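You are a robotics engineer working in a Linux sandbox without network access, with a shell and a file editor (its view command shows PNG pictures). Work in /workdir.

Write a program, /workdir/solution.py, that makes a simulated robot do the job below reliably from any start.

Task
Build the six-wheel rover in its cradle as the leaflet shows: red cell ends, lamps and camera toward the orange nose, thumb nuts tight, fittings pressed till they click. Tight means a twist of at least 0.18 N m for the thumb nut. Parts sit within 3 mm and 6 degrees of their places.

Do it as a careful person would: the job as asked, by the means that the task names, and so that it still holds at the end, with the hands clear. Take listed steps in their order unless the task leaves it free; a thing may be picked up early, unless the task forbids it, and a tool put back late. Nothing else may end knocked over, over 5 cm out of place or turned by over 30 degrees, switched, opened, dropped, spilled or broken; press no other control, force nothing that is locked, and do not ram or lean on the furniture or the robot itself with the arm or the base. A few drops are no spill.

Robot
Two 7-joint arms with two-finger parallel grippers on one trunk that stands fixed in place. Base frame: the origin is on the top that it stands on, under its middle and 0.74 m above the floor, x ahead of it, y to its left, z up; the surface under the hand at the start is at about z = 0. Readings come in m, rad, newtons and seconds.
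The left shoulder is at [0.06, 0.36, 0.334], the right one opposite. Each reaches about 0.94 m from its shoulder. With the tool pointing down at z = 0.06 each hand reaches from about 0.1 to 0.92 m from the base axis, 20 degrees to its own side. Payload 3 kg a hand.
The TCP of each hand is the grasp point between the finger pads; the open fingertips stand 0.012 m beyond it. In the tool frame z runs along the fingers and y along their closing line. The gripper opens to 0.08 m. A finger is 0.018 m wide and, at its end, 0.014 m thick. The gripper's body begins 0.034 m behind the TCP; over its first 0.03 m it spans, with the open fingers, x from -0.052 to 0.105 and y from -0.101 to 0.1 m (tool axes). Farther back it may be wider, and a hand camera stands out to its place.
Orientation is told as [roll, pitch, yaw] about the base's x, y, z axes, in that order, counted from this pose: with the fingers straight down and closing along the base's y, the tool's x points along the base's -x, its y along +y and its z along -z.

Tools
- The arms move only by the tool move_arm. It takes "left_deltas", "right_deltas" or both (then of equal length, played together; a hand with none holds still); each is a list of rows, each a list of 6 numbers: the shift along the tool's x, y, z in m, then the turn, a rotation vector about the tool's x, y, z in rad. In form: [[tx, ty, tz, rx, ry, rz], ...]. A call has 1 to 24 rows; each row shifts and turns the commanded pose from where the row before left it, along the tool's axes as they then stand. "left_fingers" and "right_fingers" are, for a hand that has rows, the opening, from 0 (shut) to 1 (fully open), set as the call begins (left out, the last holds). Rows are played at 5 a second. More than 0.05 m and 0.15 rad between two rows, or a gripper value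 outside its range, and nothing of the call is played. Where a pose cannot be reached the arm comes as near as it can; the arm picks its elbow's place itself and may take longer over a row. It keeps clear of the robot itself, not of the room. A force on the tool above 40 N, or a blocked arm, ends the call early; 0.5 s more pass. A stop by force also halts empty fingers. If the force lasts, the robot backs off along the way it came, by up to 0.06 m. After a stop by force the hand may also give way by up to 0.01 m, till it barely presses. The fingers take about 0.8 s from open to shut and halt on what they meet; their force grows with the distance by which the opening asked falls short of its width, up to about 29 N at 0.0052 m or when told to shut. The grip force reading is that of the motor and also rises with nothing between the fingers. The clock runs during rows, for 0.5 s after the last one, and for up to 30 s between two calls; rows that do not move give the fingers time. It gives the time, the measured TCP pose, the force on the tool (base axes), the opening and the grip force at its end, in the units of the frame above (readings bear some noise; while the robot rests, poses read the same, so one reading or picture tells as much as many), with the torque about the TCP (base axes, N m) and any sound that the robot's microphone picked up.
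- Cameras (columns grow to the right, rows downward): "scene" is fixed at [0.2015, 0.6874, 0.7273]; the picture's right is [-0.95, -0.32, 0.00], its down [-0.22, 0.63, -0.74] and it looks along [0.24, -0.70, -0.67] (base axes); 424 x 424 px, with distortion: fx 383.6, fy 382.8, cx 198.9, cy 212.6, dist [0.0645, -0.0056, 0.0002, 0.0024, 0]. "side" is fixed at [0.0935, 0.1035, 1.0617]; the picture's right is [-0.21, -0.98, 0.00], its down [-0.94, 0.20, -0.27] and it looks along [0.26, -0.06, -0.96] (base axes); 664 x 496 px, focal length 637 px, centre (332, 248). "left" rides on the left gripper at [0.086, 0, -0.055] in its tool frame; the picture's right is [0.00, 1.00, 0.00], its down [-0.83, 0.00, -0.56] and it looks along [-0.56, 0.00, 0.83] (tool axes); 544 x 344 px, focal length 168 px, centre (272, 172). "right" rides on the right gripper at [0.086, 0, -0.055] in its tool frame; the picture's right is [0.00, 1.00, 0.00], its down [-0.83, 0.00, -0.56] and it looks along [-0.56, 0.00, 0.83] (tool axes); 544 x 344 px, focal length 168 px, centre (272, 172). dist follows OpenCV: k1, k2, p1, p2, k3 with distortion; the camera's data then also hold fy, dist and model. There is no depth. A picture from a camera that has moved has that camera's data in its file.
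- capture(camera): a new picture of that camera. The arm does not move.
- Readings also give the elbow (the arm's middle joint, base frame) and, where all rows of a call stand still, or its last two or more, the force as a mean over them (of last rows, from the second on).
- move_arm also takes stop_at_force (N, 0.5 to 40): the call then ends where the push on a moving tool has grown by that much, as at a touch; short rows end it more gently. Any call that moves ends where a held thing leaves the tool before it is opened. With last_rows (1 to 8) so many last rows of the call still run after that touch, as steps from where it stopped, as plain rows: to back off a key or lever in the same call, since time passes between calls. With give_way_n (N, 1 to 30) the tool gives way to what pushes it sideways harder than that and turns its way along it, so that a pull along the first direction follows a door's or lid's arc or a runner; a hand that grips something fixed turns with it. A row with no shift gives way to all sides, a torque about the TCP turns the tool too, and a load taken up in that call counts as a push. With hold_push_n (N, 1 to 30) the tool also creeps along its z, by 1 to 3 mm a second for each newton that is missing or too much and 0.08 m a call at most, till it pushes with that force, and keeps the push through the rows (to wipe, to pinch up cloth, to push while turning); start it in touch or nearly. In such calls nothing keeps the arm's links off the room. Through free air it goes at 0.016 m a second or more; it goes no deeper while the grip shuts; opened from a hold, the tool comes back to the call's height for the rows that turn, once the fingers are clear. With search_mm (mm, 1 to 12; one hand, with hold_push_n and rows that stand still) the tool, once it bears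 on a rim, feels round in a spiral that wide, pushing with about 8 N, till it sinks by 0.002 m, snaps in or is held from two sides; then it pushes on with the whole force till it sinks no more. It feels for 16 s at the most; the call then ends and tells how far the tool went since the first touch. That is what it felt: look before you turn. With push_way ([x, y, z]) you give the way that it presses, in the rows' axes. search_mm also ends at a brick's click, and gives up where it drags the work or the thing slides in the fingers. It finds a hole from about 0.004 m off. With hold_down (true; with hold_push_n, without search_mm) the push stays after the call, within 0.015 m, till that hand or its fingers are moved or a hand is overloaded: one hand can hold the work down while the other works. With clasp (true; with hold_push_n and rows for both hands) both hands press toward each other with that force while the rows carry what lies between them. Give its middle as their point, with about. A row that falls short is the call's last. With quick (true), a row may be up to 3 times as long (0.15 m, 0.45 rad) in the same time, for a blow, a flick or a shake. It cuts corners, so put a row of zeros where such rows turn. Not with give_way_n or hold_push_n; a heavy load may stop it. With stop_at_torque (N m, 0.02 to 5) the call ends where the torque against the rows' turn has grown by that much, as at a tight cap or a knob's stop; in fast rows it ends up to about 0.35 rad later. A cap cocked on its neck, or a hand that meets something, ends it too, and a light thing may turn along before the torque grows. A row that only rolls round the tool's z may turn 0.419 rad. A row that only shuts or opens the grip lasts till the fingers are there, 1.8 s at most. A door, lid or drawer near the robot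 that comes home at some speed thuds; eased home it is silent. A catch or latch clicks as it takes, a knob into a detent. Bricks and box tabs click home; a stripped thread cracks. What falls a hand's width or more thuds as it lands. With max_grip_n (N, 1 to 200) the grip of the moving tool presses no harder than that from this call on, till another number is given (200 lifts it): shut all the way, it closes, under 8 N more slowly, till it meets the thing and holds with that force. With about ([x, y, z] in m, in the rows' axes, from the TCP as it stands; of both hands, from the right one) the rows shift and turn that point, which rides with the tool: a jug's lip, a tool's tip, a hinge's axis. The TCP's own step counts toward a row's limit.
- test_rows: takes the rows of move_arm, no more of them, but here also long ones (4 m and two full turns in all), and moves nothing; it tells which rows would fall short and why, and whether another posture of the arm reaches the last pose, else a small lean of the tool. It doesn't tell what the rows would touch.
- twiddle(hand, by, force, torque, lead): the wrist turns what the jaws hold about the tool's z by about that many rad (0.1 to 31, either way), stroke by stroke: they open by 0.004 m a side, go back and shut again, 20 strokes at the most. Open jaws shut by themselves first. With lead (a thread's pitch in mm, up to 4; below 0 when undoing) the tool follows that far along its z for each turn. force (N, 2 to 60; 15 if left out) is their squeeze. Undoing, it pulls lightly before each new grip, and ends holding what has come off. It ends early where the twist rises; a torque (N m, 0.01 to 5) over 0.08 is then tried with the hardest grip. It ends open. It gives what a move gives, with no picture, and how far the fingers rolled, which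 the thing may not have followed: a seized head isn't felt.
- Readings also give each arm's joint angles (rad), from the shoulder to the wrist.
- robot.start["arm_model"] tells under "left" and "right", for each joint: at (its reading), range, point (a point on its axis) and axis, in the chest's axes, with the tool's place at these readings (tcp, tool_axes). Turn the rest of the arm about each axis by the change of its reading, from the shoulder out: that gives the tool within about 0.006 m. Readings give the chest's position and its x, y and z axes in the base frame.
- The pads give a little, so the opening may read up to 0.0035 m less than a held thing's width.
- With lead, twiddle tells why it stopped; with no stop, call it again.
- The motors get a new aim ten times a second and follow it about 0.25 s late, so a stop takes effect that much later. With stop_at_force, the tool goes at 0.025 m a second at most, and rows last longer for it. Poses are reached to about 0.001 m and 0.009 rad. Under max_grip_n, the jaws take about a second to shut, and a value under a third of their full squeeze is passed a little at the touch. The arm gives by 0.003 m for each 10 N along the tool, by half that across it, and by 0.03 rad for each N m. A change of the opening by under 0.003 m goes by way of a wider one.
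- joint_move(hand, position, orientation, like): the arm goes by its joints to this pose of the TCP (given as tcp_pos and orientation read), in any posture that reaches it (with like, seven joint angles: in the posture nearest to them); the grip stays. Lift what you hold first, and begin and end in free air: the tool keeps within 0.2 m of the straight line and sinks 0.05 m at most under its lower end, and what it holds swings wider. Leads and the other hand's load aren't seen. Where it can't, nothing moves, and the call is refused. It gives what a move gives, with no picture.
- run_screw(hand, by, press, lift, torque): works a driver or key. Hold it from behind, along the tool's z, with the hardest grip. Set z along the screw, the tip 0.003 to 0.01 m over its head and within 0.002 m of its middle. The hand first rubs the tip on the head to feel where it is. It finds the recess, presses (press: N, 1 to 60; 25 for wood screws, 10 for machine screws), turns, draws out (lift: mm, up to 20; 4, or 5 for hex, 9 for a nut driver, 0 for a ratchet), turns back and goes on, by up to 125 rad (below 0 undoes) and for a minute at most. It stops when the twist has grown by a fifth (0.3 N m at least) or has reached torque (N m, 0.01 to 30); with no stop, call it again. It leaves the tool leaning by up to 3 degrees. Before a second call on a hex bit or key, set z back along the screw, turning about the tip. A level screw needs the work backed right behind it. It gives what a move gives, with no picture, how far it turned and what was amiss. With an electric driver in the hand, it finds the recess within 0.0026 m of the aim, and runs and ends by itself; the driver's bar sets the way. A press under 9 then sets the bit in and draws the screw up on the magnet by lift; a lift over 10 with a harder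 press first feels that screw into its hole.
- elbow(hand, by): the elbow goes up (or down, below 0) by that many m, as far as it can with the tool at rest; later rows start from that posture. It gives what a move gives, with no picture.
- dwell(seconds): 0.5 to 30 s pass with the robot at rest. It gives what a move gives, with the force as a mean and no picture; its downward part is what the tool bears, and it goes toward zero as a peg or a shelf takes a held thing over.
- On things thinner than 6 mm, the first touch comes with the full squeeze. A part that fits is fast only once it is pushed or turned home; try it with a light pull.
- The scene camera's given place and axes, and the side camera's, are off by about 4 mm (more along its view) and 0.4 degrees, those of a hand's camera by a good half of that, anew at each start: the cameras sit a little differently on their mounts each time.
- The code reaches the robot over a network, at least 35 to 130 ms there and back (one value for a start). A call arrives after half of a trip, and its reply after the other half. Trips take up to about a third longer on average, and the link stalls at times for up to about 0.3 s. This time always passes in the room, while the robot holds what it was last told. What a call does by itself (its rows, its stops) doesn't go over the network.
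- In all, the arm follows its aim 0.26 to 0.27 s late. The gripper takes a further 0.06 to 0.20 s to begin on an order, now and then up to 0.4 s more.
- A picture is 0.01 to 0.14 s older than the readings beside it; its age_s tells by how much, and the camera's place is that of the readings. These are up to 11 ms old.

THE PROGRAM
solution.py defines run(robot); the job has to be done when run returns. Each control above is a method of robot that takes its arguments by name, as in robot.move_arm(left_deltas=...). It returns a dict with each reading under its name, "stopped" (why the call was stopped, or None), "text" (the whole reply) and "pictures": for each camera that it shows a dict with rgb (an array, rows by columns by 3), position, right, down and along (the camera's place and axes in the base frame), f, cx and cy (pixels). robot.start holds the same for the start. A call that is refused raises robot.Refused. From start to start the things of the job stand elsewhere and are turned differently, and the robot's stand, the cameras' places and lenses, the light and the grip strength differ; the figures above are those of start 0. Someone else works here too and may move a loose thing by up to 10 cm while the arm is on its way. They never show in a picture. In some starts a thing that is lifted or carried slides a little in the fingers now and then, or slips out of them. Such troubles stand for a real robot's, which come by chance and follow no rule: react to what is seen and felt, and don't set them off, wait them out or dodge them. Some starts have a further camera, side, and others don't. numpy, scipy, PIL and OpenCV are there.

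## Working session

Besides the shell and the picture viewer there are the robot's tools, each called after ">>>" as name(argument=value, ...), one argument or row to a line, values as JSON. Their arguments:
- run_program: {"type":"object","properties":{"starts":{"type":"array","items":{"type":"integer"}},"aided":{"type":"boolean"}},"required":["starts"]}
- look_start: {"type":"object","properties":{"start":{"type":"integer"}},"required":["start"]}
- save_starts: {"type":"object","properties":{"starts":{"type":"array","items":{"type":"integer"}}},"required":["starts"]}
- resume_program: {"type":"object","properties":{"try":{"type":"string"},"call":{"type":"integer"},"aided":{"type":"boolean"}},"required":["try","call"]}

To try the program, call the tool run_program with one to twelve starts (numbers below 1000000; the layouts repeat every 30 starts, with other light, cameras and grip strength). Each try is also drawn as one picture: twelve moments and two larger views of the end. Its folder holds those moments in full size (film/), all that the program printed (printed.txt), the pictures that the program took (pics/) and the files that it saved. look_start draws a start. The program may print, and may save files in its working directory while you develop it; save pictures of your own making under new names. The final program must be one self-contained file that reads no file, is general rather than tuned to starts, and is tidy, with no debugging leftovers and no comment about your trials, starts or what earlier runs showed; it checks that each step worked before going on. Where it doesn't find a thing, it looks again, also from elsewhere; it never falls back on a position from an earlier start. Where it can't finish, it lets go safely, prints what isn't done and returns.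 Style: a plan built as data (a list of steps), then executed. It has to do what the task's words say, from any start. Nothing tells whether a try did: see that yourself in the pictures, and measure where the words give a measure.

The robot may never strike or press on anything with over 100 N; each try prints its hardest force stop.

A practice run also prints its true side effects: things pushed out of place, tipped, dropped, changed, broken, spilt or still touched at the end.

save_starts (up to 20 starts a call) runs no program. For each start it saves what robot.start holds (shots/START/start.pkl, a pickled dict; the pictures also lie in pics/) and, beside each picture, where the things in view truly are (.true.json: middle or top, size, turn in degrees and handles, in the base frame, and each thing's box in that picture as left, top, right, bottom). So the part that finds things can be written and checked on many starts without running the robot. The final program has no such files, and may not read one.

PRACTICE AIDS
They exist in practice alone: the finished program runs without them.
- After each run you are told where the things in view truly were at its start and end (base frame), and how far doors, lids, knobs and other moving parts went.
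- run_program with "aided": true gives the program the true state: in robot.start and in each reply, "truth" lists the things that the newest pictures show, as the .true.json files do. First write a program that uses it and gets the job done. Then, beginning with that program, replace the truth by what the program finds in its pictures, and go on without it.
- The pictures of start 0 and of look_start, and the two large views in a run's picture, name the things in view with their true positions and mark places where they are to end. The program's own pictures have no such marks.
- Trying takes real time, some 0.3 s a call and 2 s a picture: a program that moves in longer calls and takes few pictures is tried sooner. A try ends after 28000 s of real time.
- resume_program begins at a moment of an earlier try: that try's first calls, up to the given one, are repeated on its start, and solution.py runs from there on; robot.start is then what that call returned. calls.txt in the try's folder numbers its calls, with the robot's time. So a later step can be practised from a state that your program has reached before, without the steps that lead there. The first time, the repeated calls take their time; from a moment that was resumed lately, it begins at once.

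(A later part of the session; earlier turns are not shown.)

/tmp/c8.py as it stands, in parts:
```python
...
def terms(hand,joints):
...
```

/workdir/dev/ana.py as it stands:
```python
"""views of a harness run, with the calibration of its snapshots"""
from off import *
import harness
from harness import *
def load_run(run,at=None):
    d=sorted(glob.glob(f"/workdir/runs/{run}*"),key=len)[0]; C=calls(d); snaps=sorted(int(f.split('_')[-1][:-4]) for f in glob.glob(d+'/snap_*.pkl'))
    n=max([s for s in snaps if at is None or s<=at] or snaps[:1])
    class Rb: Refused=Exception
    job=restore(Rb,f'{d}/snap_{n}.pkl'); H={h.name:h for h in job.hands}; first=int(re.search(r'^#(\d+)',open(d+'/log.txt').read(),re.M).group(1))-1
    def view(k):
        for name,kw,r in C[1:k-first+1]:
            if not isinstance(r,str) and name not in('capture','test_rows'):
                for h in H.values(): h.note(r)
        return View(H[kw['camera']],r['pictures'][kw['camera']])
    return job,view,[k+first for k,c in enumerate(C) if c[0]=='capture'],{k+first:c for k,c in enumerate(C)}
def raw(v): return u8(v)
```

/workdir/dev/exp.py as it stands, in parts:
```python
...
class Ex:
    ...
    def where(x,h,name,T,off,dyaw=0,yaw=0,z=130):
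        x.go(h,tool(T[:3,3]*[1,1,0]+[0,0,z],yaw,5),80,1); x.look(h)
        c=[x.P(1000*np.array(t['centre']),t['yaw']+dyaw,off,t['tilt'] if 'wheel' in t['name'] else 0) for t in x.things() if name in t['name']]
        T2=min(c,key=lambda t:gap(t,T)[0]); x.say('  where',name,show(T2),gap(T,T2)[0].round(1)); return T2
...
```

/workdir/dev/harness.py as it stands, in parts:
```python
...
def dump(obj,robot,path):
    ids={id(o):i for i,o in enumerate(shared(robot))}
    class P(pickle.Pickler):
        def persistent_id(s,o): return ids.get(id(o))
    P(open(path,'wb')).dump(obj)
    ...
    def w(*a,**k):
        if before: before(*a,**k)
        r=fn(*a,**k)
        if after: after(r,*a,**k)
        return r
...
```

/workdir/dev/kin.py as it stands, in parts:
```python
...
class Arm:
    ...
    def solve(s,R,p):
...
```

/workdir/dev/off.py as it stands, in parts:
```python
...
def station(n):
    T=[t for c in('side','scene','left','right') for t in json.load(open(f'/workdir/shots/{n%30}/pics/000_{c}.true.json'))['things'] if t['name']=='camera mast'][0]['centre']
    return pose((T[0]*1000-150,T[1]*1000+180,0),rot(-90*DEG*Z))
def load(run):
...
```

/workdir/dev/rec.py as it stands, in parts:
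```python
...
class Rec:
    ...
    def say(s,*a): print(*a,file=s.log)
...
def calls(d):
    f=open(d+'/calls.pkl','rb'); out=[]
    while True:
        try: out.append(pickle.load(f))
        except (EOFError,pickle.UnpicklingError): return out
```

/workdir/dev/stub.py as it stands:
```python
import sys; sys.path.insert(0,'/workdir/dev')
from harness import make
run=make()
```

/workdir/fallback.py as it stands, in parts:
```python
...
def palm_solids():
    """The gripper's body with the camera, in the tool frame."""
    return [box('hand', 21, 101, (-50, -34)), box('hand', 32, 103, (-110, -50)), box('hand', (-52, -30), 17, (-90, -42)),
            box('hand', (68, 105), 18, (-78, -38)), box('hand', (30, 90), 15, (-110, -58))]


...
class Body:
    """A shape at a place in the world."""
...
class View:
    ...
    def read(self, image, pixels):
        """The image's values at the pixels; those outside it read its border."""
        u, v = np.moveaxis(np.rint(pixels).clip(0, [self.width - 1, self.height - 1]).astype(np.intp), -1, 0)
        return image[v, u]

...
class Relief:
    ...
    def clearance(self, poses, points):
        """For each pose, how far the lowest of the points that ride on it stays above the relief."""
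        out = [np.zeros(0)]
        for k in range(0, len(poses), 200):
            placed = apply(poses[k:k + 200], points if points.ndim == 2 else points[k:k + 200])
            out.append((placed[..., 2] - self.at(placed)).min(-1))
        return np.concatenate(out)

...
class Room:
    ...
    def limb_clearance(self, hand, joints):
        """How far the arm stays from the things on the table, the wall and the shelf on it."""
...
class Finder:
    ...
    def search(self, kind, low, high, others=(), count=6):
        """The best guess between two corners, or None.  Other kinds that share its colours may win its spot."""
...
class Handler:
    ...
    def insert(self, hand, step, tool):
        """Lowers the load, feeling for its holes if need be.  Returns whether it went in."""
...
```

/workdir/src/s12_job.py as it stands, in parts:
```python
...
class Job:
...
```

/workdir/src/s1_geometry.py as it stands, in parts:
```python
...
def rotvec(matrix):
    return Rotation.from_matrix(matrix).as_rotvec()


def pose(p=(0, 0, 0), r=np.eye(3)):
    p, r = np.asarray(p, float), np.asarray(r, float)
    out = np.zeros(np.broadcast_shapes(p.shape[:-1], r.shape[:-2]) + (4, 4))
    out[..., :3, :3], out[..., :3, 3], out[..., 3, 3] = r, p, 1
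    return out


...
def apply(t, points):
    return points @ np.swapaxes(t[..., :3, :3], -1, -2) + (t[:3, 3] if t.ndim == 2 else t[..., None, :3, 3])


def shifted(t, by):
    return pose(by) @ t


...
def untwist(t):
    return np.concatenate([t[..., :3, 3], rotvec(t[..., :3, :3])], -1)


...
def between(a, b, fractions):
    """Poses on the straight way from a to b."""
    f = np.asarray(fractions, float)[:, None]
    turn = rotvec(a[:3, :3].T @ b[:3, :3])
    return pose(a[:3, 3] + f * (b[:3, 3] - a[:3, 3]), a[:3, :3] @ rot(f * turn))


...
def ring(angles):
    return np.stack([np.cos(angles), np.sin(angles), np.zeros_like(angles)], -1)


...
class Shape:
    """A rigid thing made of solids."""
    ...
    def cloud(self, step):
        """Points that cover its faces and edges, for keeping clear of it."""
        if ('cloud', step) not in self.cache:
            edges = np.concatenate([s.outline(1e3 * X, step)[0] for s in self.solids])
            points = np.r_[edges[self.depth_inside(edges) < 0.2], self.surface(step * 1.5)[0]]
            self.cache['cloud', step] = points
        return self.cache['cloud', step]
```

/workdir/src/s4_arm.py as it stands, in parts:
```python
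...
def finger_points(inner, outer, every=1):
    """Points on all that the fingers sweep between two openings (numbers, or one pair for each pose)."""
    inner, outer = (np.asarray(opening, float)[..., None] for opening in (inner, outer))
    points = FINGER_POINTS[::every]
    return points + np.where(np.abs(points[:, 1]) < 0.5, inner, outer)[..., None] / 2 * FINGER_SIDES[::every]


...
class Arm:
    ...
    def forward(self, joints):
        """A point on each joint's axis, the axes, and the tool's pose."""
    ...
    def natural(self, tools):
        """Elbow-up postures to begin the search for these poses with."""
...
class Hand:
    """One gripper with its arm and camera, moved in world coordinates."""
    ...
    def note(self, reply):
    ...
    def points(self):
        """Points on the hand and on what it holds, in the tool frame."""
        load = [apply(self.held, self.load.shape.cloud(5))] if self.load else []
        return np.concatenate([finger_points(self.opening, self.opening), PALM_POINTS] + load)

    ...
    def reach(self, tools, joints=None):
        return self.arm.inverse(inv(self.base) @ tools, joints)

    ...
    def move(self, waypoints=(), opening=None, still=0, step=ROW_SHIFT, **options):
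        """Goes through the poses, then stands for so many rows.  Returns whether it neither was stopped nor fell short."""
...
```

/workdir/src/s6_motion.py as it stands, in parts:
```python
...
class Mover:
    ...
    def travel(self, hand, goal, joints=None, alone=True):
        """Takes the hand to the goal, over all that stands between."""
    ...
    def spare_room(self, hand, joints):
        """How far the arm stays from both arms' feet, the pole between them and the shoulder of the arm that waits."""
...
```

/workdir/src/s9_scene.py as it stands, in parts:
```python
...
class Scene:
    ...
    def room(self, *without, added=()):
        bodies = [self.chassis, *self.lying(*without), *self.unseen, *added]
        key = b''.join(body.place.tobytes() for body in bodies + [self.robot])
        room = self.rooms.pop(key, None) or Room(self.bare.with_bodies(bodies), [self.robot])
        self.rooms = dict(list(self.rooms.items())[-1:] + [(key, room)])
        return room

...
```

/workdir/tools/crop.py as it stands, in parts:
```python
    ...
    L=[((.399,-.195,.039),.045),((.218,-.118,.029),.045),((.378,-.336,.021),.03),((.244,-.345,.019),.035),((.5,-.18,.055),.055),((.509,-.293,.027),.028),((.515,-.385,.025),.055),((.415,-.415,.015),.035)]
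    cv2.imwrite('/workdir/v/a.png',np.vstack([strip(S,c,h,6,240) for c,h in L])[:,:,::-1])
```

```bash
cd /workdir && cat > /tmp/c10.py <<'EOF'
exec(open('/tmp/c8.py').read().split("if __name__")[0])
def show(run,lo,hi):
    job,view,pics,C=load_run(run,lo); H={h.name:h for h in job.hands}
    for k in range(lo,hi+1):
        name,kw,r=C[k]
        if isinstance(r,str): print(k,'REF',np.round(kw['like'],1),[(int(a.min()),int(a.argmin())) for a in terms(H[kw['hand']],np.array([kw['like']]))]); continue
        if name in('capture','test_rows'): continue
        hn=kw.get('hand') or ('left' if 'left_deltas' in kw else 'right'); h=H[hn]; h.note(r)
        print(k,name[:5],hn[0],len(kw.get(hn+'_deltas',[])),I(h.reported[:3,3]),'z',h.reported[:3,2].round(2),'q',h.joints.round(1),[(int(a.min()),int(a.argmin())) for a in terms(h,h.joints[None])],re.findall(r'\(row.*?\)',h.stopped or ''))
if __name__=='__main__': show(sys.argv[1],int(sys.argv[2]),int(sys.argv[3]))
EOF
python /tmp/c10.py 030_start20 236 246 | cut -c1-230;  python /tmp/c10.py 030_start11 316 321 | cut -c1-230
```

```text
236 move_ r 14 [270, -361, 759] z [ 0.68  0.   -0.73] q [-0.1 -1.1  0.   2.   0.1  1.5 -0.1] [(499, 7), (544, 9), (192, 7), (-107, 2)] []
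237 joint l 0 [385, 183, 385] z [-0.14 -0.22 -0.97] q [ 0.4 -0.6  0.   2.5  0.3  1.3 -0. ] [(439, 5), (403, 5), (248, 10), (134, 7)] []
238 joint l 0 [102, 215, 93] z [-0.67  0.38 -0.64] q [ 0.9 -0.   0.1  3.   0.4  1.1  0.1] [(338, 8), (270, 8), (72, 5), (12, 6)] []
239 move_ l 2 [103, 216, 53] z [-0.67  0.37 -0.64] q [ 1.6  0.2 -0.6  2.9  0.6  1.  -0.1] [(323, 8), (255, 8), (73, 5), (12, 6)] []
241 move_ l 2 [90, 223, 16] z [-0.67  0.36 -0.64] q [ 1.6  0.4 -0.4  2.9  0.8  0.9 -0.2] [(314, 8), (247, 8), (71, 5), (3, 6)] []
242 move_ l 1 [90, 223, 16] z [-0.67  0.36 -0.64] q [ 1.6  0.4 -0.4  2.9  0.8  0.9 -0.2] [(314, 8), (247, 8), (71, 5), (2, 6)] []
243 move_ l 1 [89, 223, 26] z [-0.67  0.36 -0.64] q [ 1.6  0.3 -0.5  2.9  0.8  0.9 -0.2] [(317, 8), (249, 8), (70, 5), (3, 6)] ["(row 1: the arm would meet the robot's body; short by 0.016 m and 0.0 rad)"]
244 move_ l 2 [89, 223, 25] z [-0.67  0.36 -0.64] q [ 1.6  0.3 -0.5  2.9  0.8  0.9 -0.2] [(317, 8), (249, 8), (70, 5), (3, 6)] ["(row 1: the arm would meet the robot's body; short by 0.034 m and 0.0 rad)"]
245 move_ l 1 [89, 223, 25] z [-0.67  0.36 -0.64] q [ 1.6  0.3 -0.5  2.9  0.8  0.9 -0.2] [(317, 8), (249, 8), (70, 5), (3, 6)] []
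246 move_ l 2 [89, 223, 25] z [-0.67  0.36 -0.64] q [ 1.6  0.3 -0.5  2.9  0.8  0.9 -0.2] [(317, 8), (249, 8), (70, 5), (3, 6)] ["(row 1: the arm would meet the robot's body; short by 0.034 m and 0.0 rad)"]
316 joint r 0 [357, 128, 373] z [-0.15  0.2  -0.97] q [ 0.9  0.   0.1  2.   0.3  1.1 -1.8] [(220, 7), (219, 0), (152, 11), (309, 8)] []
317 joint r 0 [257, -166, 327] z [-0.1   0.19 -0.98] q [ 0.4 -1.   0.2  2.9  0.4  1.2 -1.8] [(404, 7), (354, 0), (146, 7), (20, 8)] []
318 joint r 0 [96, -56, 147] z [-0.11  0.19 -0.98] q [ 0.4 -1.1  1.4  3.   1.5  1.1 -1.8] [(252, 5), (186, 5), (-29, 7), (19, 8)] []
319 move_ r 6 [117, -85, 109] z [-0.1   0.17 -0.98] q [ 0.3 -0.8  1.4  3.   1.6  0.8 -1.9] [(290, 5), (225, 5), (-12, 7), (2, 8)] ['(row 3: joint 4 at its end (1 is at the shoulder)']
320 move_ r 2 [96, -56, 148] z [-0.11  0.19 -0.98] q [ 0.5 -0.8  1.3  3.   1.4  0.9 -1.8] [(253, 5), (187, 5), (-25, 7), (17, 8)] []
321 joint r 0 [176, -56, 227] z [-0.11  0.19 -0.98] q [ 0.9 -0.6  0.3  3.   0.5  0.7 -1.5] [(280, 5), (218, 0), (36, 7), (43, 8)] []
```

```bash
cd /workdir && grep -n "def station" -A8 dev/off.py; python - <<'EOF'
import json,glob,numpy as np
for n in range(30):
    th={}
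    for c in ('side','scene','left','right'):
        try: d=json.load(open(f'/workdir/shots/{n}/pics/000_{c}.true.json'))['things']
        except FileNotFoundError: continue
        for t in d: th[(t['name'],*t['centre'][:2])]=t
    out=[]
    for (nm,x,y),t in th.items():
        r=np.hypot(x-.06,abs(y)-.36)*1000
        if r<215 or np.hypot(x,y)<0.17: out.append(f"{nm.split()[-2 if 'unit' in nm else -1]}({x*1000:.0f},{y*1000:.0f})r{r:.0f}")
    print(n,len(th),' '.join(out))
EOF
grep -m3 " test " runs/026_start11/log.txt | cut -c1-400
```

```text
11:def station(n):
12-    T=[t for c in('side','scene','left','right') for t in json.load(open(f'/workdir/shots/{n%30}/pics/000_{c}.true.json'))['things'] if t['name']=='camera mast'][0]['centre']
13-    return pose((T[0]*1000-150,T[1]*1000+180,0),rot(-90*DEG*Z))
14-def load(run):
15-    d=glob.glob(f'/workdir/runs/{run}')[0]; n=int(d.split('start')[-1])
16-    S=pickle.load(open(d+'/shots.pkl','rb')); hands={h:H(h,n) for h in('left','right')}
17-    for h in hands.values():
18-        h.base=inv(station(n))
19-        M=[untwist(inv(rd_pose(s['read'],h.name))@pic_pose(s['pic'])) for s in S if s['cam']==h.name]
0 16 cell(170,270)r142 bar(244,-345)r185
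1 16 wheel(244,377)r185
2 16 cell(231,414)r179 wheel(214,297)r166
3 16 nut(248,272)r208 camera(233,-291)r186
4 16 cell(235,391)r178 wheel(241,310)r188 camera(267,-337)r208
5 16 cell(205,216)r204 wheel(239,299)r189 wheel(255,-421)r204 wheel(226,-253)r197
6 16 wheel(232,254)r202 wheel(243,-313)r189
7 16 wheel(236,266)r200 wheel(142,-235)r149 bar(269,-348)r209
8 16 wheel(187,301)r140 wheel(230,394)r173 wheel(238,-354)r178
9 16 cell(198,394)r142 wheel(222,271)r185
10 16 wheel(229,260)r196 wheel(173,181)r212 wheel(149,-38)r334
11 16 wheel(258,376)r199 wheel(233,276)r192 wheel(259,-296)r209
12 16 wheel(173,226)r175
13 16 wheel(177,259)r155 nut(250,312)r196
14 16 
15 16 wheel(230,294)r182 wheel(222,401)r167
16 16 bar(227,-281)r185 nut(234,293)r186
17 16 cell(236,268)r199 wheel(168,443)r136
18 16 nut(273,377)r214
19 16 wheel(245,-379)r186 bumper(261,361)r201
20 16 canister(136,37)r332 cell(121,229)r145 wheel(263,303)r211 wheel(188,313)r136 wheel(170,424)r127 camera(213,-262)r182
21 16 nut(215,290)r170
22 16 wheel(240,264)r204 wheel(236,-350)r176
23 16 wheel(268,325)r211 wheel(258,-337)r199
24 16 cell(207,257)r179 wheel(272,386)r214
25 16 cell(229,318)r174 wheel(191,-205)r203 wheel(224,-291)r178 bumper(236,249)r208
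26 16 cell(256,327)r199 wheel(123,65)r302 nut(255,396)r198
27 16 wheel(218,-455)r184 bar(211,-299)r163 nut(201,240)r185
28 16 wheel(197,230)r189 bumper(226,392)r169
29 16 canister(210,-230)r198 wheel(189,226)r186 wheel(90,65)r297 wheel(210,-410)r158 bar(161,-277)r131grep: runs/026_start11/log.txt: No such file or directory
```

```bash
cd /workdir && cat > dev/e6.py <<'EOF'
import sys; sys.path.insert(0,'/workdir/dev')
from harness import *
from off import station
def run(robot):
    n=int(os.getcwd().split('start')[-1]); rng=np.random.default_rng(n); rb=Rec(robot); job=Job(rb); mv=job.mover; out=[]
    for h in job.hands: h.base=inv(station(n))
    for hand in job.hands:
        x,_,z=hand.reported[:3,3]; back=shifted(hand.reported,min(450-x,0)*X); hand.move([hand.base@back,hand.base@shifted(back,max(340-z,0)*Z)],opening=40)
    job.scene.unseen=[Body(Shape([box('unseen',470,330,(0,90))]),pose())]
    hand=job.hands[n%2]; own=hand.arm.points[0]; room=job.scene.room()
    for mode,count in (('own',70),('cross',50),('pole',20)):
        k=0
        while k<count:
            c={'own':own,'cross':own*(1,-1,1),'pole':own*0}[mode]*(1,1,0); b=rng.uniform(-95,50)*DEG*(np.sign(c[1]) or 1)*(1 if mode!='pole' else 0.6); u=ring(np.array([b]))[0]
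            R=rot(ring(rng.uniform(0,7,1))[0]*rng.uniform(0,52)*DEG)@rot(Z*rng.uniform(0,7))@TOOL_DOWN
            T=hand.base@pose(c+u*rng.uniform(170,290)+Z*150,R)
            if room.aloft.clearance(T[None],hand.points())[0]<0: continue
            seed=hand.arm.natural((inv(hand.base)@T)[None])
            if mode=='own' and rng.random()<0.6: s=rng.choice([-1,1])*rng.uniform(1.5,2.6); seed[0,4]=s; seed[0,3]=2.8; seed[0,5]=0.3; seed[0,6]=np.clip(seed[0,6]-s,-3.4,1.9)
            q,ok=hand.reach(T[None],seed)
            if not ok[0] or hand.arm.room(q[0])<0.12 or not 10<mv.spare_room(hand,q)[0]<70 or room.limb_clearance(hand,q)[0]<5: continue
            try: mv.travel(hand,T,q[0])
            except Trouble as t: rb.say('!!',t); mv.barred=[]; continue
            k+=1
            for z in (15,40,80,130,190):
                P=hand.reported; way=-ring(np.array([b+rng.uniform(-0.3,0.3)]))[0]
                poses=np.array([P]+[shifted(P,(z-P[2,3])*Z+way*d) for d in range(0,184,8)])
                rows=(untwist(inv(poses[:-1])@poses[1:])/[1000,1000,1000,1,1,1]).tolist()
                out.append((mode,hand.name,hand.joints.copy(),poses,hand.opening,rb.test_rows(**{hand.name+'_deltas':rows})['text']))
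        pickle.dump(out,open('tests.pkl','wb'))
    print('ok',len(out))
EOF
cat > solution.py <<'EOF'
import sys; sys.path.insert(0,'/workdir/dev')
from e6 import run
EOF
```

```text
(no output)
```

>>> run_program(
  starts=[14,23],
)

```text
start 14: the program ran to its end; ended at 621 s after 883 calls; force stops 0; side effects: none; picture: runs/031_start14/film.png
truly, at the start (base frame, m): rover deck middle [0.495, 0.1, 0.036], turned -90.0 degrees; sample canister middle [0.427, -0.318, 0.017], turned 102.0 degrees; green cell middle [0.365, 0.419, 0.019], turned -52.0 degrees; green cell middle [0.38, 0.312, 0.019], turned -63.0 degrees; yellow wheel unit middle [0.273, 0.318, 0.039], turned -121.0 degrees; yellow wheel unit middle [0.243, 0.191, 0.039], turned 47.0 degrees; yellow wheel unit middle [0.282, 0.423, 0.036], turned -55.0 degrees; blue wheel unit middle [0.258, -0.102, 0.039], turned 2.0 degrees; blue wheel unit middle [0.179, 0.026, 0.026], turned -155.0 degrees; blue wheel unit middle [0.233, -0.182, 0.039], turned -36.0 degrees; headlamp bar middle [0.572, -0.27, 0.014], turned 107.0 degrees; rear bumper middle [0.416, 0.157, 0.018], turned -1.0 degrees; thumb nut middle [0.461, 0.424, 0.017], turned 58.0 degrees; thumb nut middle [0.424, 0.315, 0.017], turned 123.0 degrees; camera mast middle [0.5, -0.08, 0.055], turned -90.0 degrees; rover camera middle [0.566, -0.182, 0.011], turned 21.0 degrees
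truly, at the end (base frame, m): rover deck middle [0.495, 0.1, 0.036], turned -90.0 degrees; sample canister middle [0.427, -0.318, 0.017], turned 102.0 degrees; green cell middle [0.365, 0.419, 0.019], turned -52.0 degrees; green cell middle [0.38, 0.312, 0.019], turned -63.0 degrees; yellow wheel unit middle [0.273, 0.318, 0.039], turned -121.0 degrees; yellow wheel unit middle [0.282, 0.423, 0.036], turned -55.0 degrees; blue wheel unit middle [0.258, -0.102, 0.039], turned 2.0 degrees; blue wheel unit middle [0.179, 0.026, 0.026], turned -155.0 degrees; blue wheel unit middle [0.233, -0.182, 0.039], turned -36.0 degrees; headlamp bar middle [0.572, -0.27, 0.014], turned 107.0 degrees; rear bumper middle [0.416, 0.157, 0.018], turned -1.0 degrees; thumb nut middle [0.461, 0.424, 0.017], turned 58.0 degrees; thumb nut middle [0.424, 0.315, 0.017], turned 123.0 degrees; camera mast middle [0.5, -0.08, 0.055], turned -90.0 degrees; rover camera middle [0.566, -0.182, 0.011], turned 21.0 degrees; radio dish middle [0.302, -0.258, 0.033], turned -86.0 degrees
ok 700

start 23: the program ran to its end; ended at 599 s after 885 calls; force stops 0; side effects: none; picture: runs/031_start23/film.png
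truly, at the start (base frame, m): rover deck middle [0.495, 0.0, 0.036], turned -90.0 degrees; sample canister middle [0.568, -0.241, 0.017], turned 23.0 degrees; green cell middle [0.449, 0.326, 0.019], turned -117.0 degrees; green cell middle [0.415, 0.059, 0.019], turned 101.0 degrees; yellow wheel unit middle [0.237, 0.135, 0.039], turned -82.0 degrees; yellow wheel unit middle [0.292, 0.22, 0.039], turned -63.0 degrees; yellow wheel unit middle [0.268, 0.325, 0.039], turned 148.0 degrees; blue wheel unit middle [0.337, -0.203, 0.039], turned -90.0 degrees; blue wheel unit middle [0.25, -0.087, 0.039], turned -170.0 degrees; blue wheel unit middle [0.258, -0.337, 0.039], turned -122.0 degrees; headlamp bar middle [0.258, -0.188, 0.019], turned 13.0 degrees; rear bumper middle [0.495, 0.165, 0.018], turned -90.0 degrees; thumb nut middle [0.381, 0.168, 0.017], turned -135.0 degrees; thumb nut middle [0.575, 0.278, 0.007], turned -10.0 degrees; camera mast middle [0.5, -0.18, 0.055], turned -90.0 degrees; rover camera middle [0.417, -0.248, 0.021], turned -24.0 degrees
truly, at the end (base frame, m): rover deck middle [0.495, 0.0, 0.036], turned -90.0 degrees; sample canister middle [0.568, -0.241, 0.017], turned 23.0 degrees; green cell middle [0.449, 0.326, 0.019], turned -117.0 degrees; green cell middle [0.415, 0.059, 0.019], turned 101.0 degrees; yellow wheel unit middle [0.237, 0.135, 0.039], turned -82.0 degrees; yellow wheel unit middle [0.292, 0.22, 0.039], turned -63.0 degrees; yellow wheel unit middle [0.268, 0.325, 0.039], turned 148.0 degrees; blue wheel unit middle [0.337, -0.203, 0.039], turned -90.0 degrees; blue wheel unit middle [0.25, -0.087, 0.039], turned -170.0 degrees; blue wheel unit middle [0.258, -0.337, 0.039], turned -122.0 degrees; headlamp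 bar middle [0.258, -0.188, 0.019], turned 13.0 degrees; rear bumper middle [0.495, 0.165, 0.018], turned -90.0 degrees; thumb nut middle [0.381, 0.168, 0.017], turned -135.0 degrees; thumb nut middle [0.575, 0.278, 0.007], turned -10.0 degrees; camera mast middle [0.5, -0.18, 0.055], turned -90.0 degrees; rover camera middle [0.417, -0.248, 0.021], turned -24.0 degrees
ok 700
```

```bash
cd /workdir && cp dev/stub.py solution.py; grep -c REFUSED runs/031_*/log.txt; grep '!!' runs/031_*/log.txt | cut -c1-200 | head; python - <<'EOF'
import pickle,re,collections
for n in (14,23):
    D=pickle.load(open(f'/workdir/runs/031_start{n}/tests.pkl','rb'))
    c=collections.Counter((d[0],re.sub(r'[\d.]*\d','N',(re.search(r'\(row \d+: ([^;]*)',d[5]) or [0,d[5][:30]])[1])) for d in D)
    for k,v in sorted(c.items()): print(n,k,v)
print(D[3][5]); print(D[400][5])
EOF
```

```text
runs/031_start14/log.txt:3
runs/031_start23/log.txt:2
runs/031_start14/log.txt:!! the left hand did not arrive (stopped in row 8 (left hand): the arm was blocked (arm near the robot's body); the commanded pose is now the measured one)
runs/031_start14/log.txt:!! the left hand did not arrive (stopped in row 8 (left hand): the arm was blocked (arm near the robot's body); the commanded pose is now the measured one)
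runs/031_start23/log.txt:!! the right hand did not arrive (right hand out of reach, approached as far as the arm can: row 11 (row 11: the arm would meet the robot's body; short by 0.012 m and 0.052 ra
14 ('cross', 'every row is in reach') 1
14 ('cross', 'the arm would meet the other arm') 105
14 ('cross', "the arm would meet the robot's body") 144
14 ('own', 'every row is in reach') 2
14 ('own', 'joint N at its end (N is at the shoulder)') 63
14 ('own', 'joint N, N at its end (N is at the shoulder)') 28
14 ('own', "the arm would meet the robot's body") 257
14 ('pole', 'every row is in reach') 27
14 ('pole', "the arm would meet the robot's body") 73
23 ('cross', 'every row is in reach') 1
23 ('cross', 'the arm is stretched') 3
23 ('cross', 'the arm would meet the other arm') 104
23 ('cross', "the arm would meet the robot's body") 142
23 ('own', 'every row is in reach') 1
23 ('own', 'joint N at its end (N is at the shoulder)') 65
23 ('own', 'joint N, N at its end (N is at the shoulder)') 33
23 ('own', "the arm can't take that pose from this posture") 3
23 ('own', "the arm would meet the robot's body") 248
23 ('pole', 'every row is in reach') 24
23 ('pole', 'joint N, N at its end (N is at the shoulder)') 1
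23 ('pole', "the arm would meet the robot's body") 75
right hand would fall short: row 13, 14, 15, 16, 17, 18, 19, 20, 21, 22, 23 (row 13: the arm would meet the robot's body; short by 0.007 m and 0.0 rad; no clear posture reaches the last pose from here)
right hand would fall short: row 8, 9, 10, 11, 12, 13, 14, 15, 16, 17, 18, 19, 20, 21, 22, 23 (row 8: the arm would meet the robot's body; short by 0.005 m and 0.0 rad; no clear posture reaches the last pose from here)
```

```bash
cd /workdir && cat > /tmp/f1.py <<'EOF'
import sys; sys.path.insert(0,'/workdir/dev')
from ana import *
def follow(arm,q,A,B,n):
    for t in between(A,B,np.arange(1,n+1)/n):
        for _ in range(2):
            P,Ax,now=arm.forward(q[None]); P,Ax,now=P[0],Ax[0],now[0]
            miss=np.r_[(t-now)[:3,3]/1000,0.3*rotvec(t[:3,:3]@now[:3,:3].T)]
            J=np.c_[np.cross(Ax,now[:3,3]-P)/1000,0.3*Ax].T
            q=(q+J.T@np.linalg.solve(J@J.T+1e-5*np.eye(6),miss)).clip(arm.low,arm.high)
    return q
out=[]
for n in (14,23):
    D=pickle.load(open(f'/workdir/runs/031_start{n}/tests.pkl','rb')); C=pickle.load(open(f'/workdir/runs/031_start{n}/calls.pkl','rb'))
    class Rb: start=C[2]
    H={h:Hand(Rb,h) for h in('left','right')}
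    for mode,hn,q,poses,op,text in D:
        m=re.search(r'\(row (\d+): ([^;]*); short by ([\d.]+) m and ([\d.]+) rad',text); arm=H[hn].arm
        if m:
            k,s=int(m.group(1)),1000*float(m.group(3)); L=gap(poses[k-1],poses[k])[0]; T=between(poses[k-1],poses[k],[np.clip(1-s/L,0,1)])[0]; why=m.group(2)
        else: k=len(poses)-1; T=poses[k]; why='free'
        cls=0 if 'body' in why else 1 if 'other arm' in why else 2
        qq=follow(arm,q,poses[0],poses[1] if k>1 else T,6)
        if k>1: qq=follow(arm,qq,poses[1],T,8)
        P,A,F=arm.forward(qq[None]); out.append(dict(mode=mode,hand=hn,cls=cls,k=k,T=T,q=qq,P=P[0],A=A[0],err=gap(F[0],T)[0],own=arm.points[0],ang=float(m.group(4)) if m else 0))
pickle.dump(out,open('/tmp/B.pkl','wb'))
EOF
python /tmp/f1.py; cat > /tmp/f2.py <<'EOF'
import sys; sys.path.insert(0,'/workdir/dev')
from ana import *
from scipy.optimize import least_squares
B=pickle.load(open('/tmp/B.pkl','rb')); g=lambda k:np.array([b[k] for b in B])
T,P,A,own,cls,mode,Q,hand=g('T'),g('P'),g('A'),g('own'),g('cls'),g('mode'),g('q'),g('hand')
print('ik err',np.percentile(g('err'),[50,90,99]).round(1),'ang',np.percentile(g('ang'),[50,90,99]))
ctr=np.where((mode=='own')[:,None],own,np.where((mode=='cross')[:,None],own*(1,-1,1),0))*(1,1,0)
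parts={'finger':finger_points(40,40),'palm':Shape(palm_solids()[:3]).cloud(8),'cam':Shape(palm_solids()[3:]).cloud(8),'axis':Shape([rod('hand',45,(-260,-110))]).cloud(12)}
R={k:np.linalg.norm((apply(T,p)-ctr[:,None])[...,:2],axis=2) for k,p in parts.items()}
Zs={k:np.take_along_axis(apply(T,p)[...,2],R[k].argmin(1)[:,None],1)[:,0] for k,p in parts.items()}
Rm=np.array([R[k].min(1) for k in parts]); Zm=np.array([Zs[k] for k in parts]); w=Rm.argmin(0); r=Rm.min(0); z=Zm[w,np.arange(len(w))]
if __name__=='__main__':
    im=np.full((440,1200,3),255,np.uint8)
    for j,m in enumerate(('own','cross','pole')):
        for x in range(0,200,25): cv2.line(im,(j*400+2*x,0),(j*400+2*x,440),(220,220,220)); cv2.putText(im,str(x),(j*400+2*x,10),0,0.3,(0,0,0))
        for i in np.nonzero((mode==m)&(cls<2))[0]:
            cv2.circle(im,(j*400+int(2*min(r[i],199)),430-int(z[i])),2 if cls[i]==0 else 4,[(0,0,255),(255,0,0),(0,160,0),(0,0,0)][w[i]],-1 if cls[i]==0 else 1)
    for y in range(0,400,100): cv2.putText(im,str(y),(0,430-y),0,0.3,(0,0,0))
    cv2.imwrite('/workdir/v/a.png',im)
EOF
python /tmp/f2.py
```

```text
ik err [ 0.  41.5 84.9] ang [0. 0. 0.]
```

View /workdir/v/a.png

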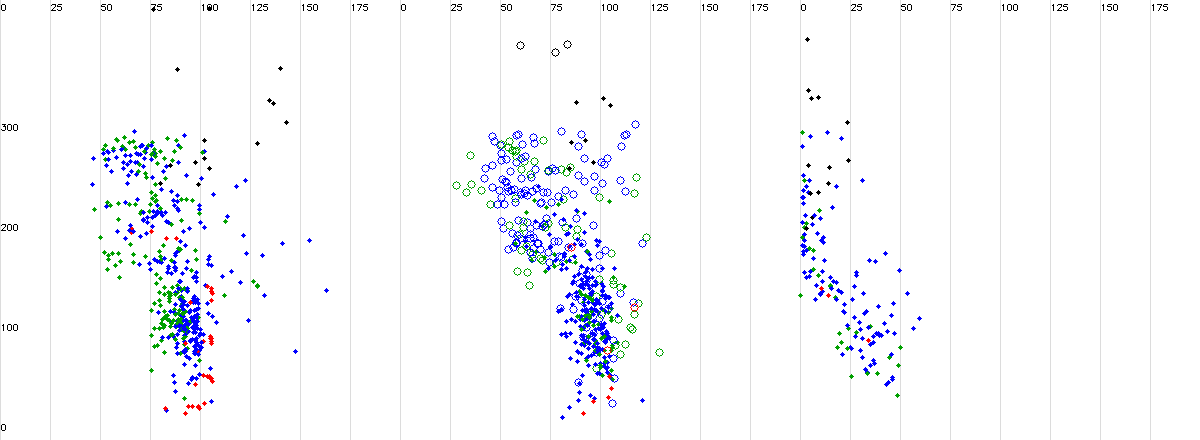

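```bash
cd /workdir && cat > /tmp/f3.py <<'EOF'
exec(open('/tmp/f2.py').read().split("if __name__")[0])
ok=g('err')<3
def segd(p,a,b):
    u=b-a; t=(((p-a)*u).sum(-1)/((u*u).sum(-1)+1e-9)).clip(0,1); return np.linalg.norm(p-a-t[...,None]*u,axis=-1)
names='foot_z0 foot_z1 foot_x0 foot_x1 foot_r palm_a palm_z palm_r cam_x cam_z cam_r tip_z tip_y tip_r col_r ax_r ax_top wr_a wr_r hs_a hs_r pole_x pole_z pole_r fore_r mid_z mid_r'.split()
x0=np.array([60,70,-60,0,100, 70,-70,38, 86,-55,25, 0,27,10, 70,50,-230, 50,55, 75,70, -60,700,70,55,-100,45.])
def balls(p):
    hb=[(0,f*p.palm_a,p.palm_z,p.palm_r) for f in np.linspace(-1,1,7)]+[(p.cam_x,0,p.cam_z,p.cam_r)]+[(0,s*p.tip_y,p.tip_z,p.tip_r) for s in BOTH]+[(0,0,z,p.ax_r) for z in np.linspace(-150,p.ax_top,3)]+[(0,0,p.mid_z,p.mid_r)]
    hb=np.array(hb); C=np.concatenate([apply(T,hb[:,:3]),P[:,5:6]+p.wr_a*np.array([1,0,-1])[:,None]*A[:,5:6],P[:,3:4]+np.array([.2,.4,.6,.8])[:,None]*(P[:,5:6]-P[:,3:4])],1)
    return C,np.r_[hb[:,3],[p.wr_r]*3,[p.fore_r]*4]
lab=['palm']*7+['cam']+['tip']*2+['ax']*3+['mid']+['wr']*3+['fore']*4
import types
def terms(x):
    p=types.SimpleNamespace(**dict(zip(names,x))); C,r=balls(p); out={}
    for nm,c,ax in(('own',own,A[:,1]),('oth',own*(1,-1,1),np.tile(Y,(len(T),1)))):
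        c=c[:,None]; b=c*(1,1,0); big=np.where((np.array(lab)=='fore')&(nm=='own'),999,0)
        out[nm+'foot']=segd(C,b+(p.foot_x0,0,p.foot_z0),b+(p.foot_x1,0,p.foot_z1))-p.foot_r-r
        out[nm+'col']=segd(C,b,c)-p.col_r-r+big
        out[nm+'hs']=segd(C,c-p.hs_a*ax[:,None],c+p.hs_a*ax[:,None])-p.hs_r-r+big
    out['pole']=segd(C,np.array([p.pole_x,0,0]),np.array([p.pole_x,0,p.pole_z]))-p.pole_r-r
    return out
def res(x):
    m=np.min([t.min(1) for t in terms(x).values()],0); return np.r_[np.where(cls<2,m,np.minimum(m,0))[ok],0.03*(x-x0)]
if __name__=='__main__':
    r=least_squares(res,x0,loss='soft_l1',f_scale=2); print({n:round(v) for n,v in zip(names,r.x)})
    t=terms(r.x); M=np.array([v.min(1) for v in t.values()]); m=M.min(0); w=M.argmin(0); keys=list(t)
    import collections; c=collections.defaultdict(list)
    for i in np.nonzero(ok&(cls<2))[0]: c[keys[w[i]],lab[t[keys[w[i]]][i].argmin()]].append(m[i])
    for k in sorted(c): print(k,len(c[k]),np.percentile(c[k],[0,10,50,90,100]).round())
    print('free',np.sort(m[ok&(cls==2)])[:8].round())
EOF
python /tmp/f3.py
```

```text
ik err [ 0.  41.5 84.9] ang [0. 0. 0.]
{'foot_z0': 62, 'foot_z1': 113, 'foot_x0': -2, 'foot_x1': -1, 'foot_r': 107, 'palm_a': 77, 'palm_z': -57, 'palm_r': 26, 'cam_x': 90, 'cam_z': -70, 'cam_r': 18, 'tip_z': 6, 'tip_y': 31, 'tip_r': 9, 'col_r': 69, 'ax_r': 12, 'ax_top': -247, 'wr_a': 21, 'wr_r': 4, 'hs_a': 138, 'hs_r': 62, 'pole_x': 23, 'pole_z': 700, 'pole_r': -1, 'fore_r': 74, 'mid_z': -63, 'mid_r': 52}
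('othcol', 'cam') 29 [-33. -22.   0.  20.  56.]
('othcol', 'mid') 6 [-12. -12.   5.  22.  28.]
('othcol', 'palm') 35 [-13. -11.   0.  36.  44.]
('othfoot', 'cam') 80 [-16.  -3.   1.   7.  27.]
('othfoot', 'mid') 35 [-8. -2.  1.  5. 16.]
('othfoot', 'palm') 200 [-16.  -6.   0.   5.  36.]
('othfoot', 'tip') 34 [-11.  -3.   1.   5.   7.]
('othhs', 'ax') 7 [-45. -33. -15.  -2.   1.]
('othhs', 'cam') 8 [-43. -41. -17.  -1.   2.]
('othhs', 'fore') 44 [-45. -15.   5.  32.  56.]
('othhs', 'mid') 3 [-13. -11.  -1.   5.   7.]
('othhs', 'palm') 7 [-31. -20. -10.   9.  17.]
('owncol', 'palm') 2 [2. 2. 3. 3. 3.]
('ownfoot', 'cam') 78 [-16. -12.  -1.   3.   7.]
('ownfoot', 'mid') 6 [-3. -2. -0.  3.  5.]
('ownfoot', 'palm') 114 [-13.  -7.   0.   4.  13.]
('ownfoot', 'tip') 53 [-12.  -7.   0.   3.   7.]
('ownhs', 'ax') 15 [-18. -12.   2.   7.   9.]
('pole', 'ax') 8 [-5. -2.  3. 19. 24.]
('pole', 'cam') 19 [-13.  -8.   6.  25.  32.]
('pole', 'fore') 50 [-50. -26.  -4.  24.  32.]
('pole', 'mid') 23 [-27. -22.   6.  18.  24.]
('pole', 'palm') 47 [-22. -14.  13.  31.  38.]
('pole', 'tip') 3 [-2.  0. 10. 14. 15.]
free [-59. -52. -49. -41. -32. -19. -18. -18.]
```

```bash
cd /workdir && cat > /tmp/f4.py <<'EOF'
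exec(open('/tmp/f3.py').read().split("if __name__=='__main__':\n    r=")[0])
import collections
hb=np.array([(0,f*77,-57,26) for f in np.linspace(-1,1,7)]+[(90,0,-70,18),(0,31,6,9),(0,-31,6,9),(0,0,-63,45),(0,0,-120,45),(0,0,-170,45),(0,0,-230,45)],float)
C=apply(T,hb[:,:3]); s=ok&(mode=='pole')
def m(x): return (segd(C,x[0:3],x[3:6])-x[6]-hb[:,3]).min(1)
for x0 in ([0,0,0,0,0,100,50.],[-60,0,0,-60,0,600,50.],[0,-100,50,0,100,50,60.],[-50,0,0,-50,0,100,100.]):
    x0=np.array(x0,float); r=least_squares(lambda x:np.r_[np.where(cls<2,m(x),np.minimum(m(x),0))[s],0.01*(x-x0)],x0,loss='soft_l1',f_scale=2); print(r.x.round(),round(r.cost),np.percentile(m(r.x)[s&(cls<2)],[0,10,25,50,75,90,100]).round())
for i in np.nonzero(s)[0][:200:6]: print(cls[i],hand[i][0],I(T[i,:3,3]),T[i,:3,2].round(1),Q[i].round(1),'wr',I(P[i,5]))
EOF
python /tmp/f4.py
```

```text
ik err [ 0.  41.5 84.9] ang [0. 0. 0.]
[ 35.  -3.  12. -75.   5. 342.  27.] 1908 [-15.  -7.  -4.  -0.   6.  19.  48.]
[  35.   -3.   12. -152.   10.  572.   27.] 1906 [-15.  -7.  -4.  -0.   6.  18.  48.]
[-75.   5. 342.  35.  -3.  12.  27.] 1910 [-15.  -7.  -4.  -0.   6.  19.  48.]
[ 35.  -3.  12. -75.   5. 342.  27.] 1908 [-15.  -7.  -4.  -0.   6.  19.  48.]
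0 l [152, 66, 15] [ 0.1  0.3 -0.9] [ 1.2  0.3  0.1  2.7 -0.5  0.5 -2.4] wr [145, 78, 240]
0 l [152, 3, 40] [ 0.4  0.1 -0.9] [ 1.1  0.3  0.3  2.6 -1.1  0.6  0.4] wr [130, 35, 261]
0 l [100, -38, 80] [ 0.3  0.6 -0.8] [ 1.4  0.4  0.2  2.3 -0.4  1.1  0.8] wr [53, -86, 295]
0 l [100, -64, 130] [ 0.2  0.3 -0.9] [ 1.4  0.2  0.1  2.4 -0.3  0.9  1.9] wr [74, -47, 353]
0 l [49, 21, 190] [-0.4  0.4 -0.8] [ 1.3 -0.1  0.1  2.6  0.3  1.2  1.5] wr [101, 8, 408]
2 l [64, -64, 80] [ 0.  0. -1.] [ 1.5  0.2  0.1  2.6 -0.1  0.3  1.3] wr [66, 19, 289]
2 l [71, -30, 130] [ 0.1 -0.1 -1. ] [ 1.2 -0.1  0.3  2.8 -0.3  0.4 -2.3] wr [68, 68, 333]
2 l [103, -62, 190] [ 0.6  0.4 -0.7] [ 1.5  0.2  0.2  2.3 -0.6  1.3 -1. ] wr [6, -81, 392]
0 l [98, 6, 15] [-0.2 -0.7 -0.7] [ 1.3  0.3  0.1  2.8  2.6  0.7 -1.1] wr [120, 82, 225]
2 l [88, 46, 40] [ 0. -0. -1.] [ 1.5  0.2 -0.1  3.  -0.  -0.   1.1] wr [82, 138, 245]
0 l [53, 24, 80] [-0.5 -0.4 -0.8] [ 1.3  0.1  0.2  2.8  1.8  0.6 -3.6] wr [83, 88, 293]
2 l [68, -91, 130] [ 0.2 -0.2 -1. ] [ 1.5  0.1  0.   2.6 -0.7  0.3  0.1] wr [72, 14, 329]
2 l [44, -108, 190] [-0.6  0.4 -0.7] [1.2 0.3 0.2 2.1 0.5 1.4 0.5] wr [150, -120, 388]
0 l [85, -8, 15] [-0.1  0.1 -1. ] [ 1.3  0.3  0.2  2.7  0.2  0.1 -2.2] wr [81, 66, 227]
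0 l [146, -4, 40] [ 0.2 -0.  -1. ] [ 1.2  0.3  0.   2.7 -1.1  0.2  0.8] wr [169, 70, 251]
0 l [112, 16, 80] [-0.1  0.6 -0.8] [ 1.2  0.3  0.2  2.4 -0.1  1.1 -3.2] wr [121, -38, 298]
0 l [83, -59, 130] [ 0. -0. -1.] [ 1.5  0.   0.   2.7 -0.   0.4 -0.3] wr [78, 33, 335]
0 r [72, -1, 190] [-0.1  0.  -1. ] [ 1.3 -0.3  0.3  2.8  0.4  0.6 -3.2] wr [69, -90, 396]
0 r [180, 27, 15] [ 0.6  0.3 -0.7] [ 1.3  0.4  0.1  2.6 -2.   0.7  0.6] wr [119, -21, 226]
0 r [69, 33, 40] [-0. -0. -1.] [ 1.5  0.3  0.   2.7 -0.   0.2 -1.3] wr [69, -54, 248]
0 r [124, 34, 80] [ 0.1  0.2 -1. ] [ 1.5  0.2  0.   2.8  0.5 -0.1  0.9] wr [64, -87, 260]
0 r [67, -45, 190] [-0.3 -0.5 -0.8] [ 1.2 -0.1  0.2  2.6  0.3  1.3 -3.1] wr [114, -5, 406]
0 r [76, 12, 15] [-0.2 -0.2 -1. ] [ 1.3  0.4  0.2  2.6  0.3  0.4 -1.7] wr [86, -31, 236]
0 r [123, 15, 40] [-0.  0. -1.] [1.4 0.3 0.  2.8 0.  0.1 1. ] wr [107, -75, 246]
2 r [105, -6, 80] [-0.   0.1 -1. ] [ 1.3  0.1  0.2  2.9  0.   0.1 -0.5] wr [93, -107, 281]
0 r [108, 84, 130] [ 0.4 -0.  -0.9] [ 1.4  0.1  0.2  2.5 -0.8  0.7 -0.3] wr [67, 19, 342]
2 r [48, 42, 190] [ 0.  -0.2 -1. ] [ 1.3 -0.1  0.3  2.5  0.   0.9 -2.8] wr [47, 0, 411]
0 r [100, 36, 15] [-0.2 -0.3 -0.9] [1.3 0.4 0.1 2.4 0.1 0.6 0.6] wr [116, 22, 239]
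0 r [132, -68, 40] [ 0.5 -0.5 -0.8] [ 1.3  0.3  0.2  2.6 -0.8  0.9 -0.7] wr [73, -28, 253]
0 r [113, 23, 40] [ 0.1  0.  -1. ] [ 1.5  0.3 -0.1  2.7 -0.4  0.1 -2.6] wr [116, -64, 247]
2 r [86, 52, 80] [ 0.3 -0.4 -0.9] [ 1.4  0.3  0.2  2.4 -0.5  1.  -2.6] wr [46, 64, 301]
2 r [120, 44, 130] [ 0.1 -0.  -1. ] [ 1.5  0.  -0.   2.7 -0.3  0.5  2.1] wr [105, -41, 338]
0 r [82, -41, 190] [ 0.1  0.  -1. ] [ 1.4 -0.5  0.2  3.  -0.   0.6 -2.5] wr [62, -138, 392]
```

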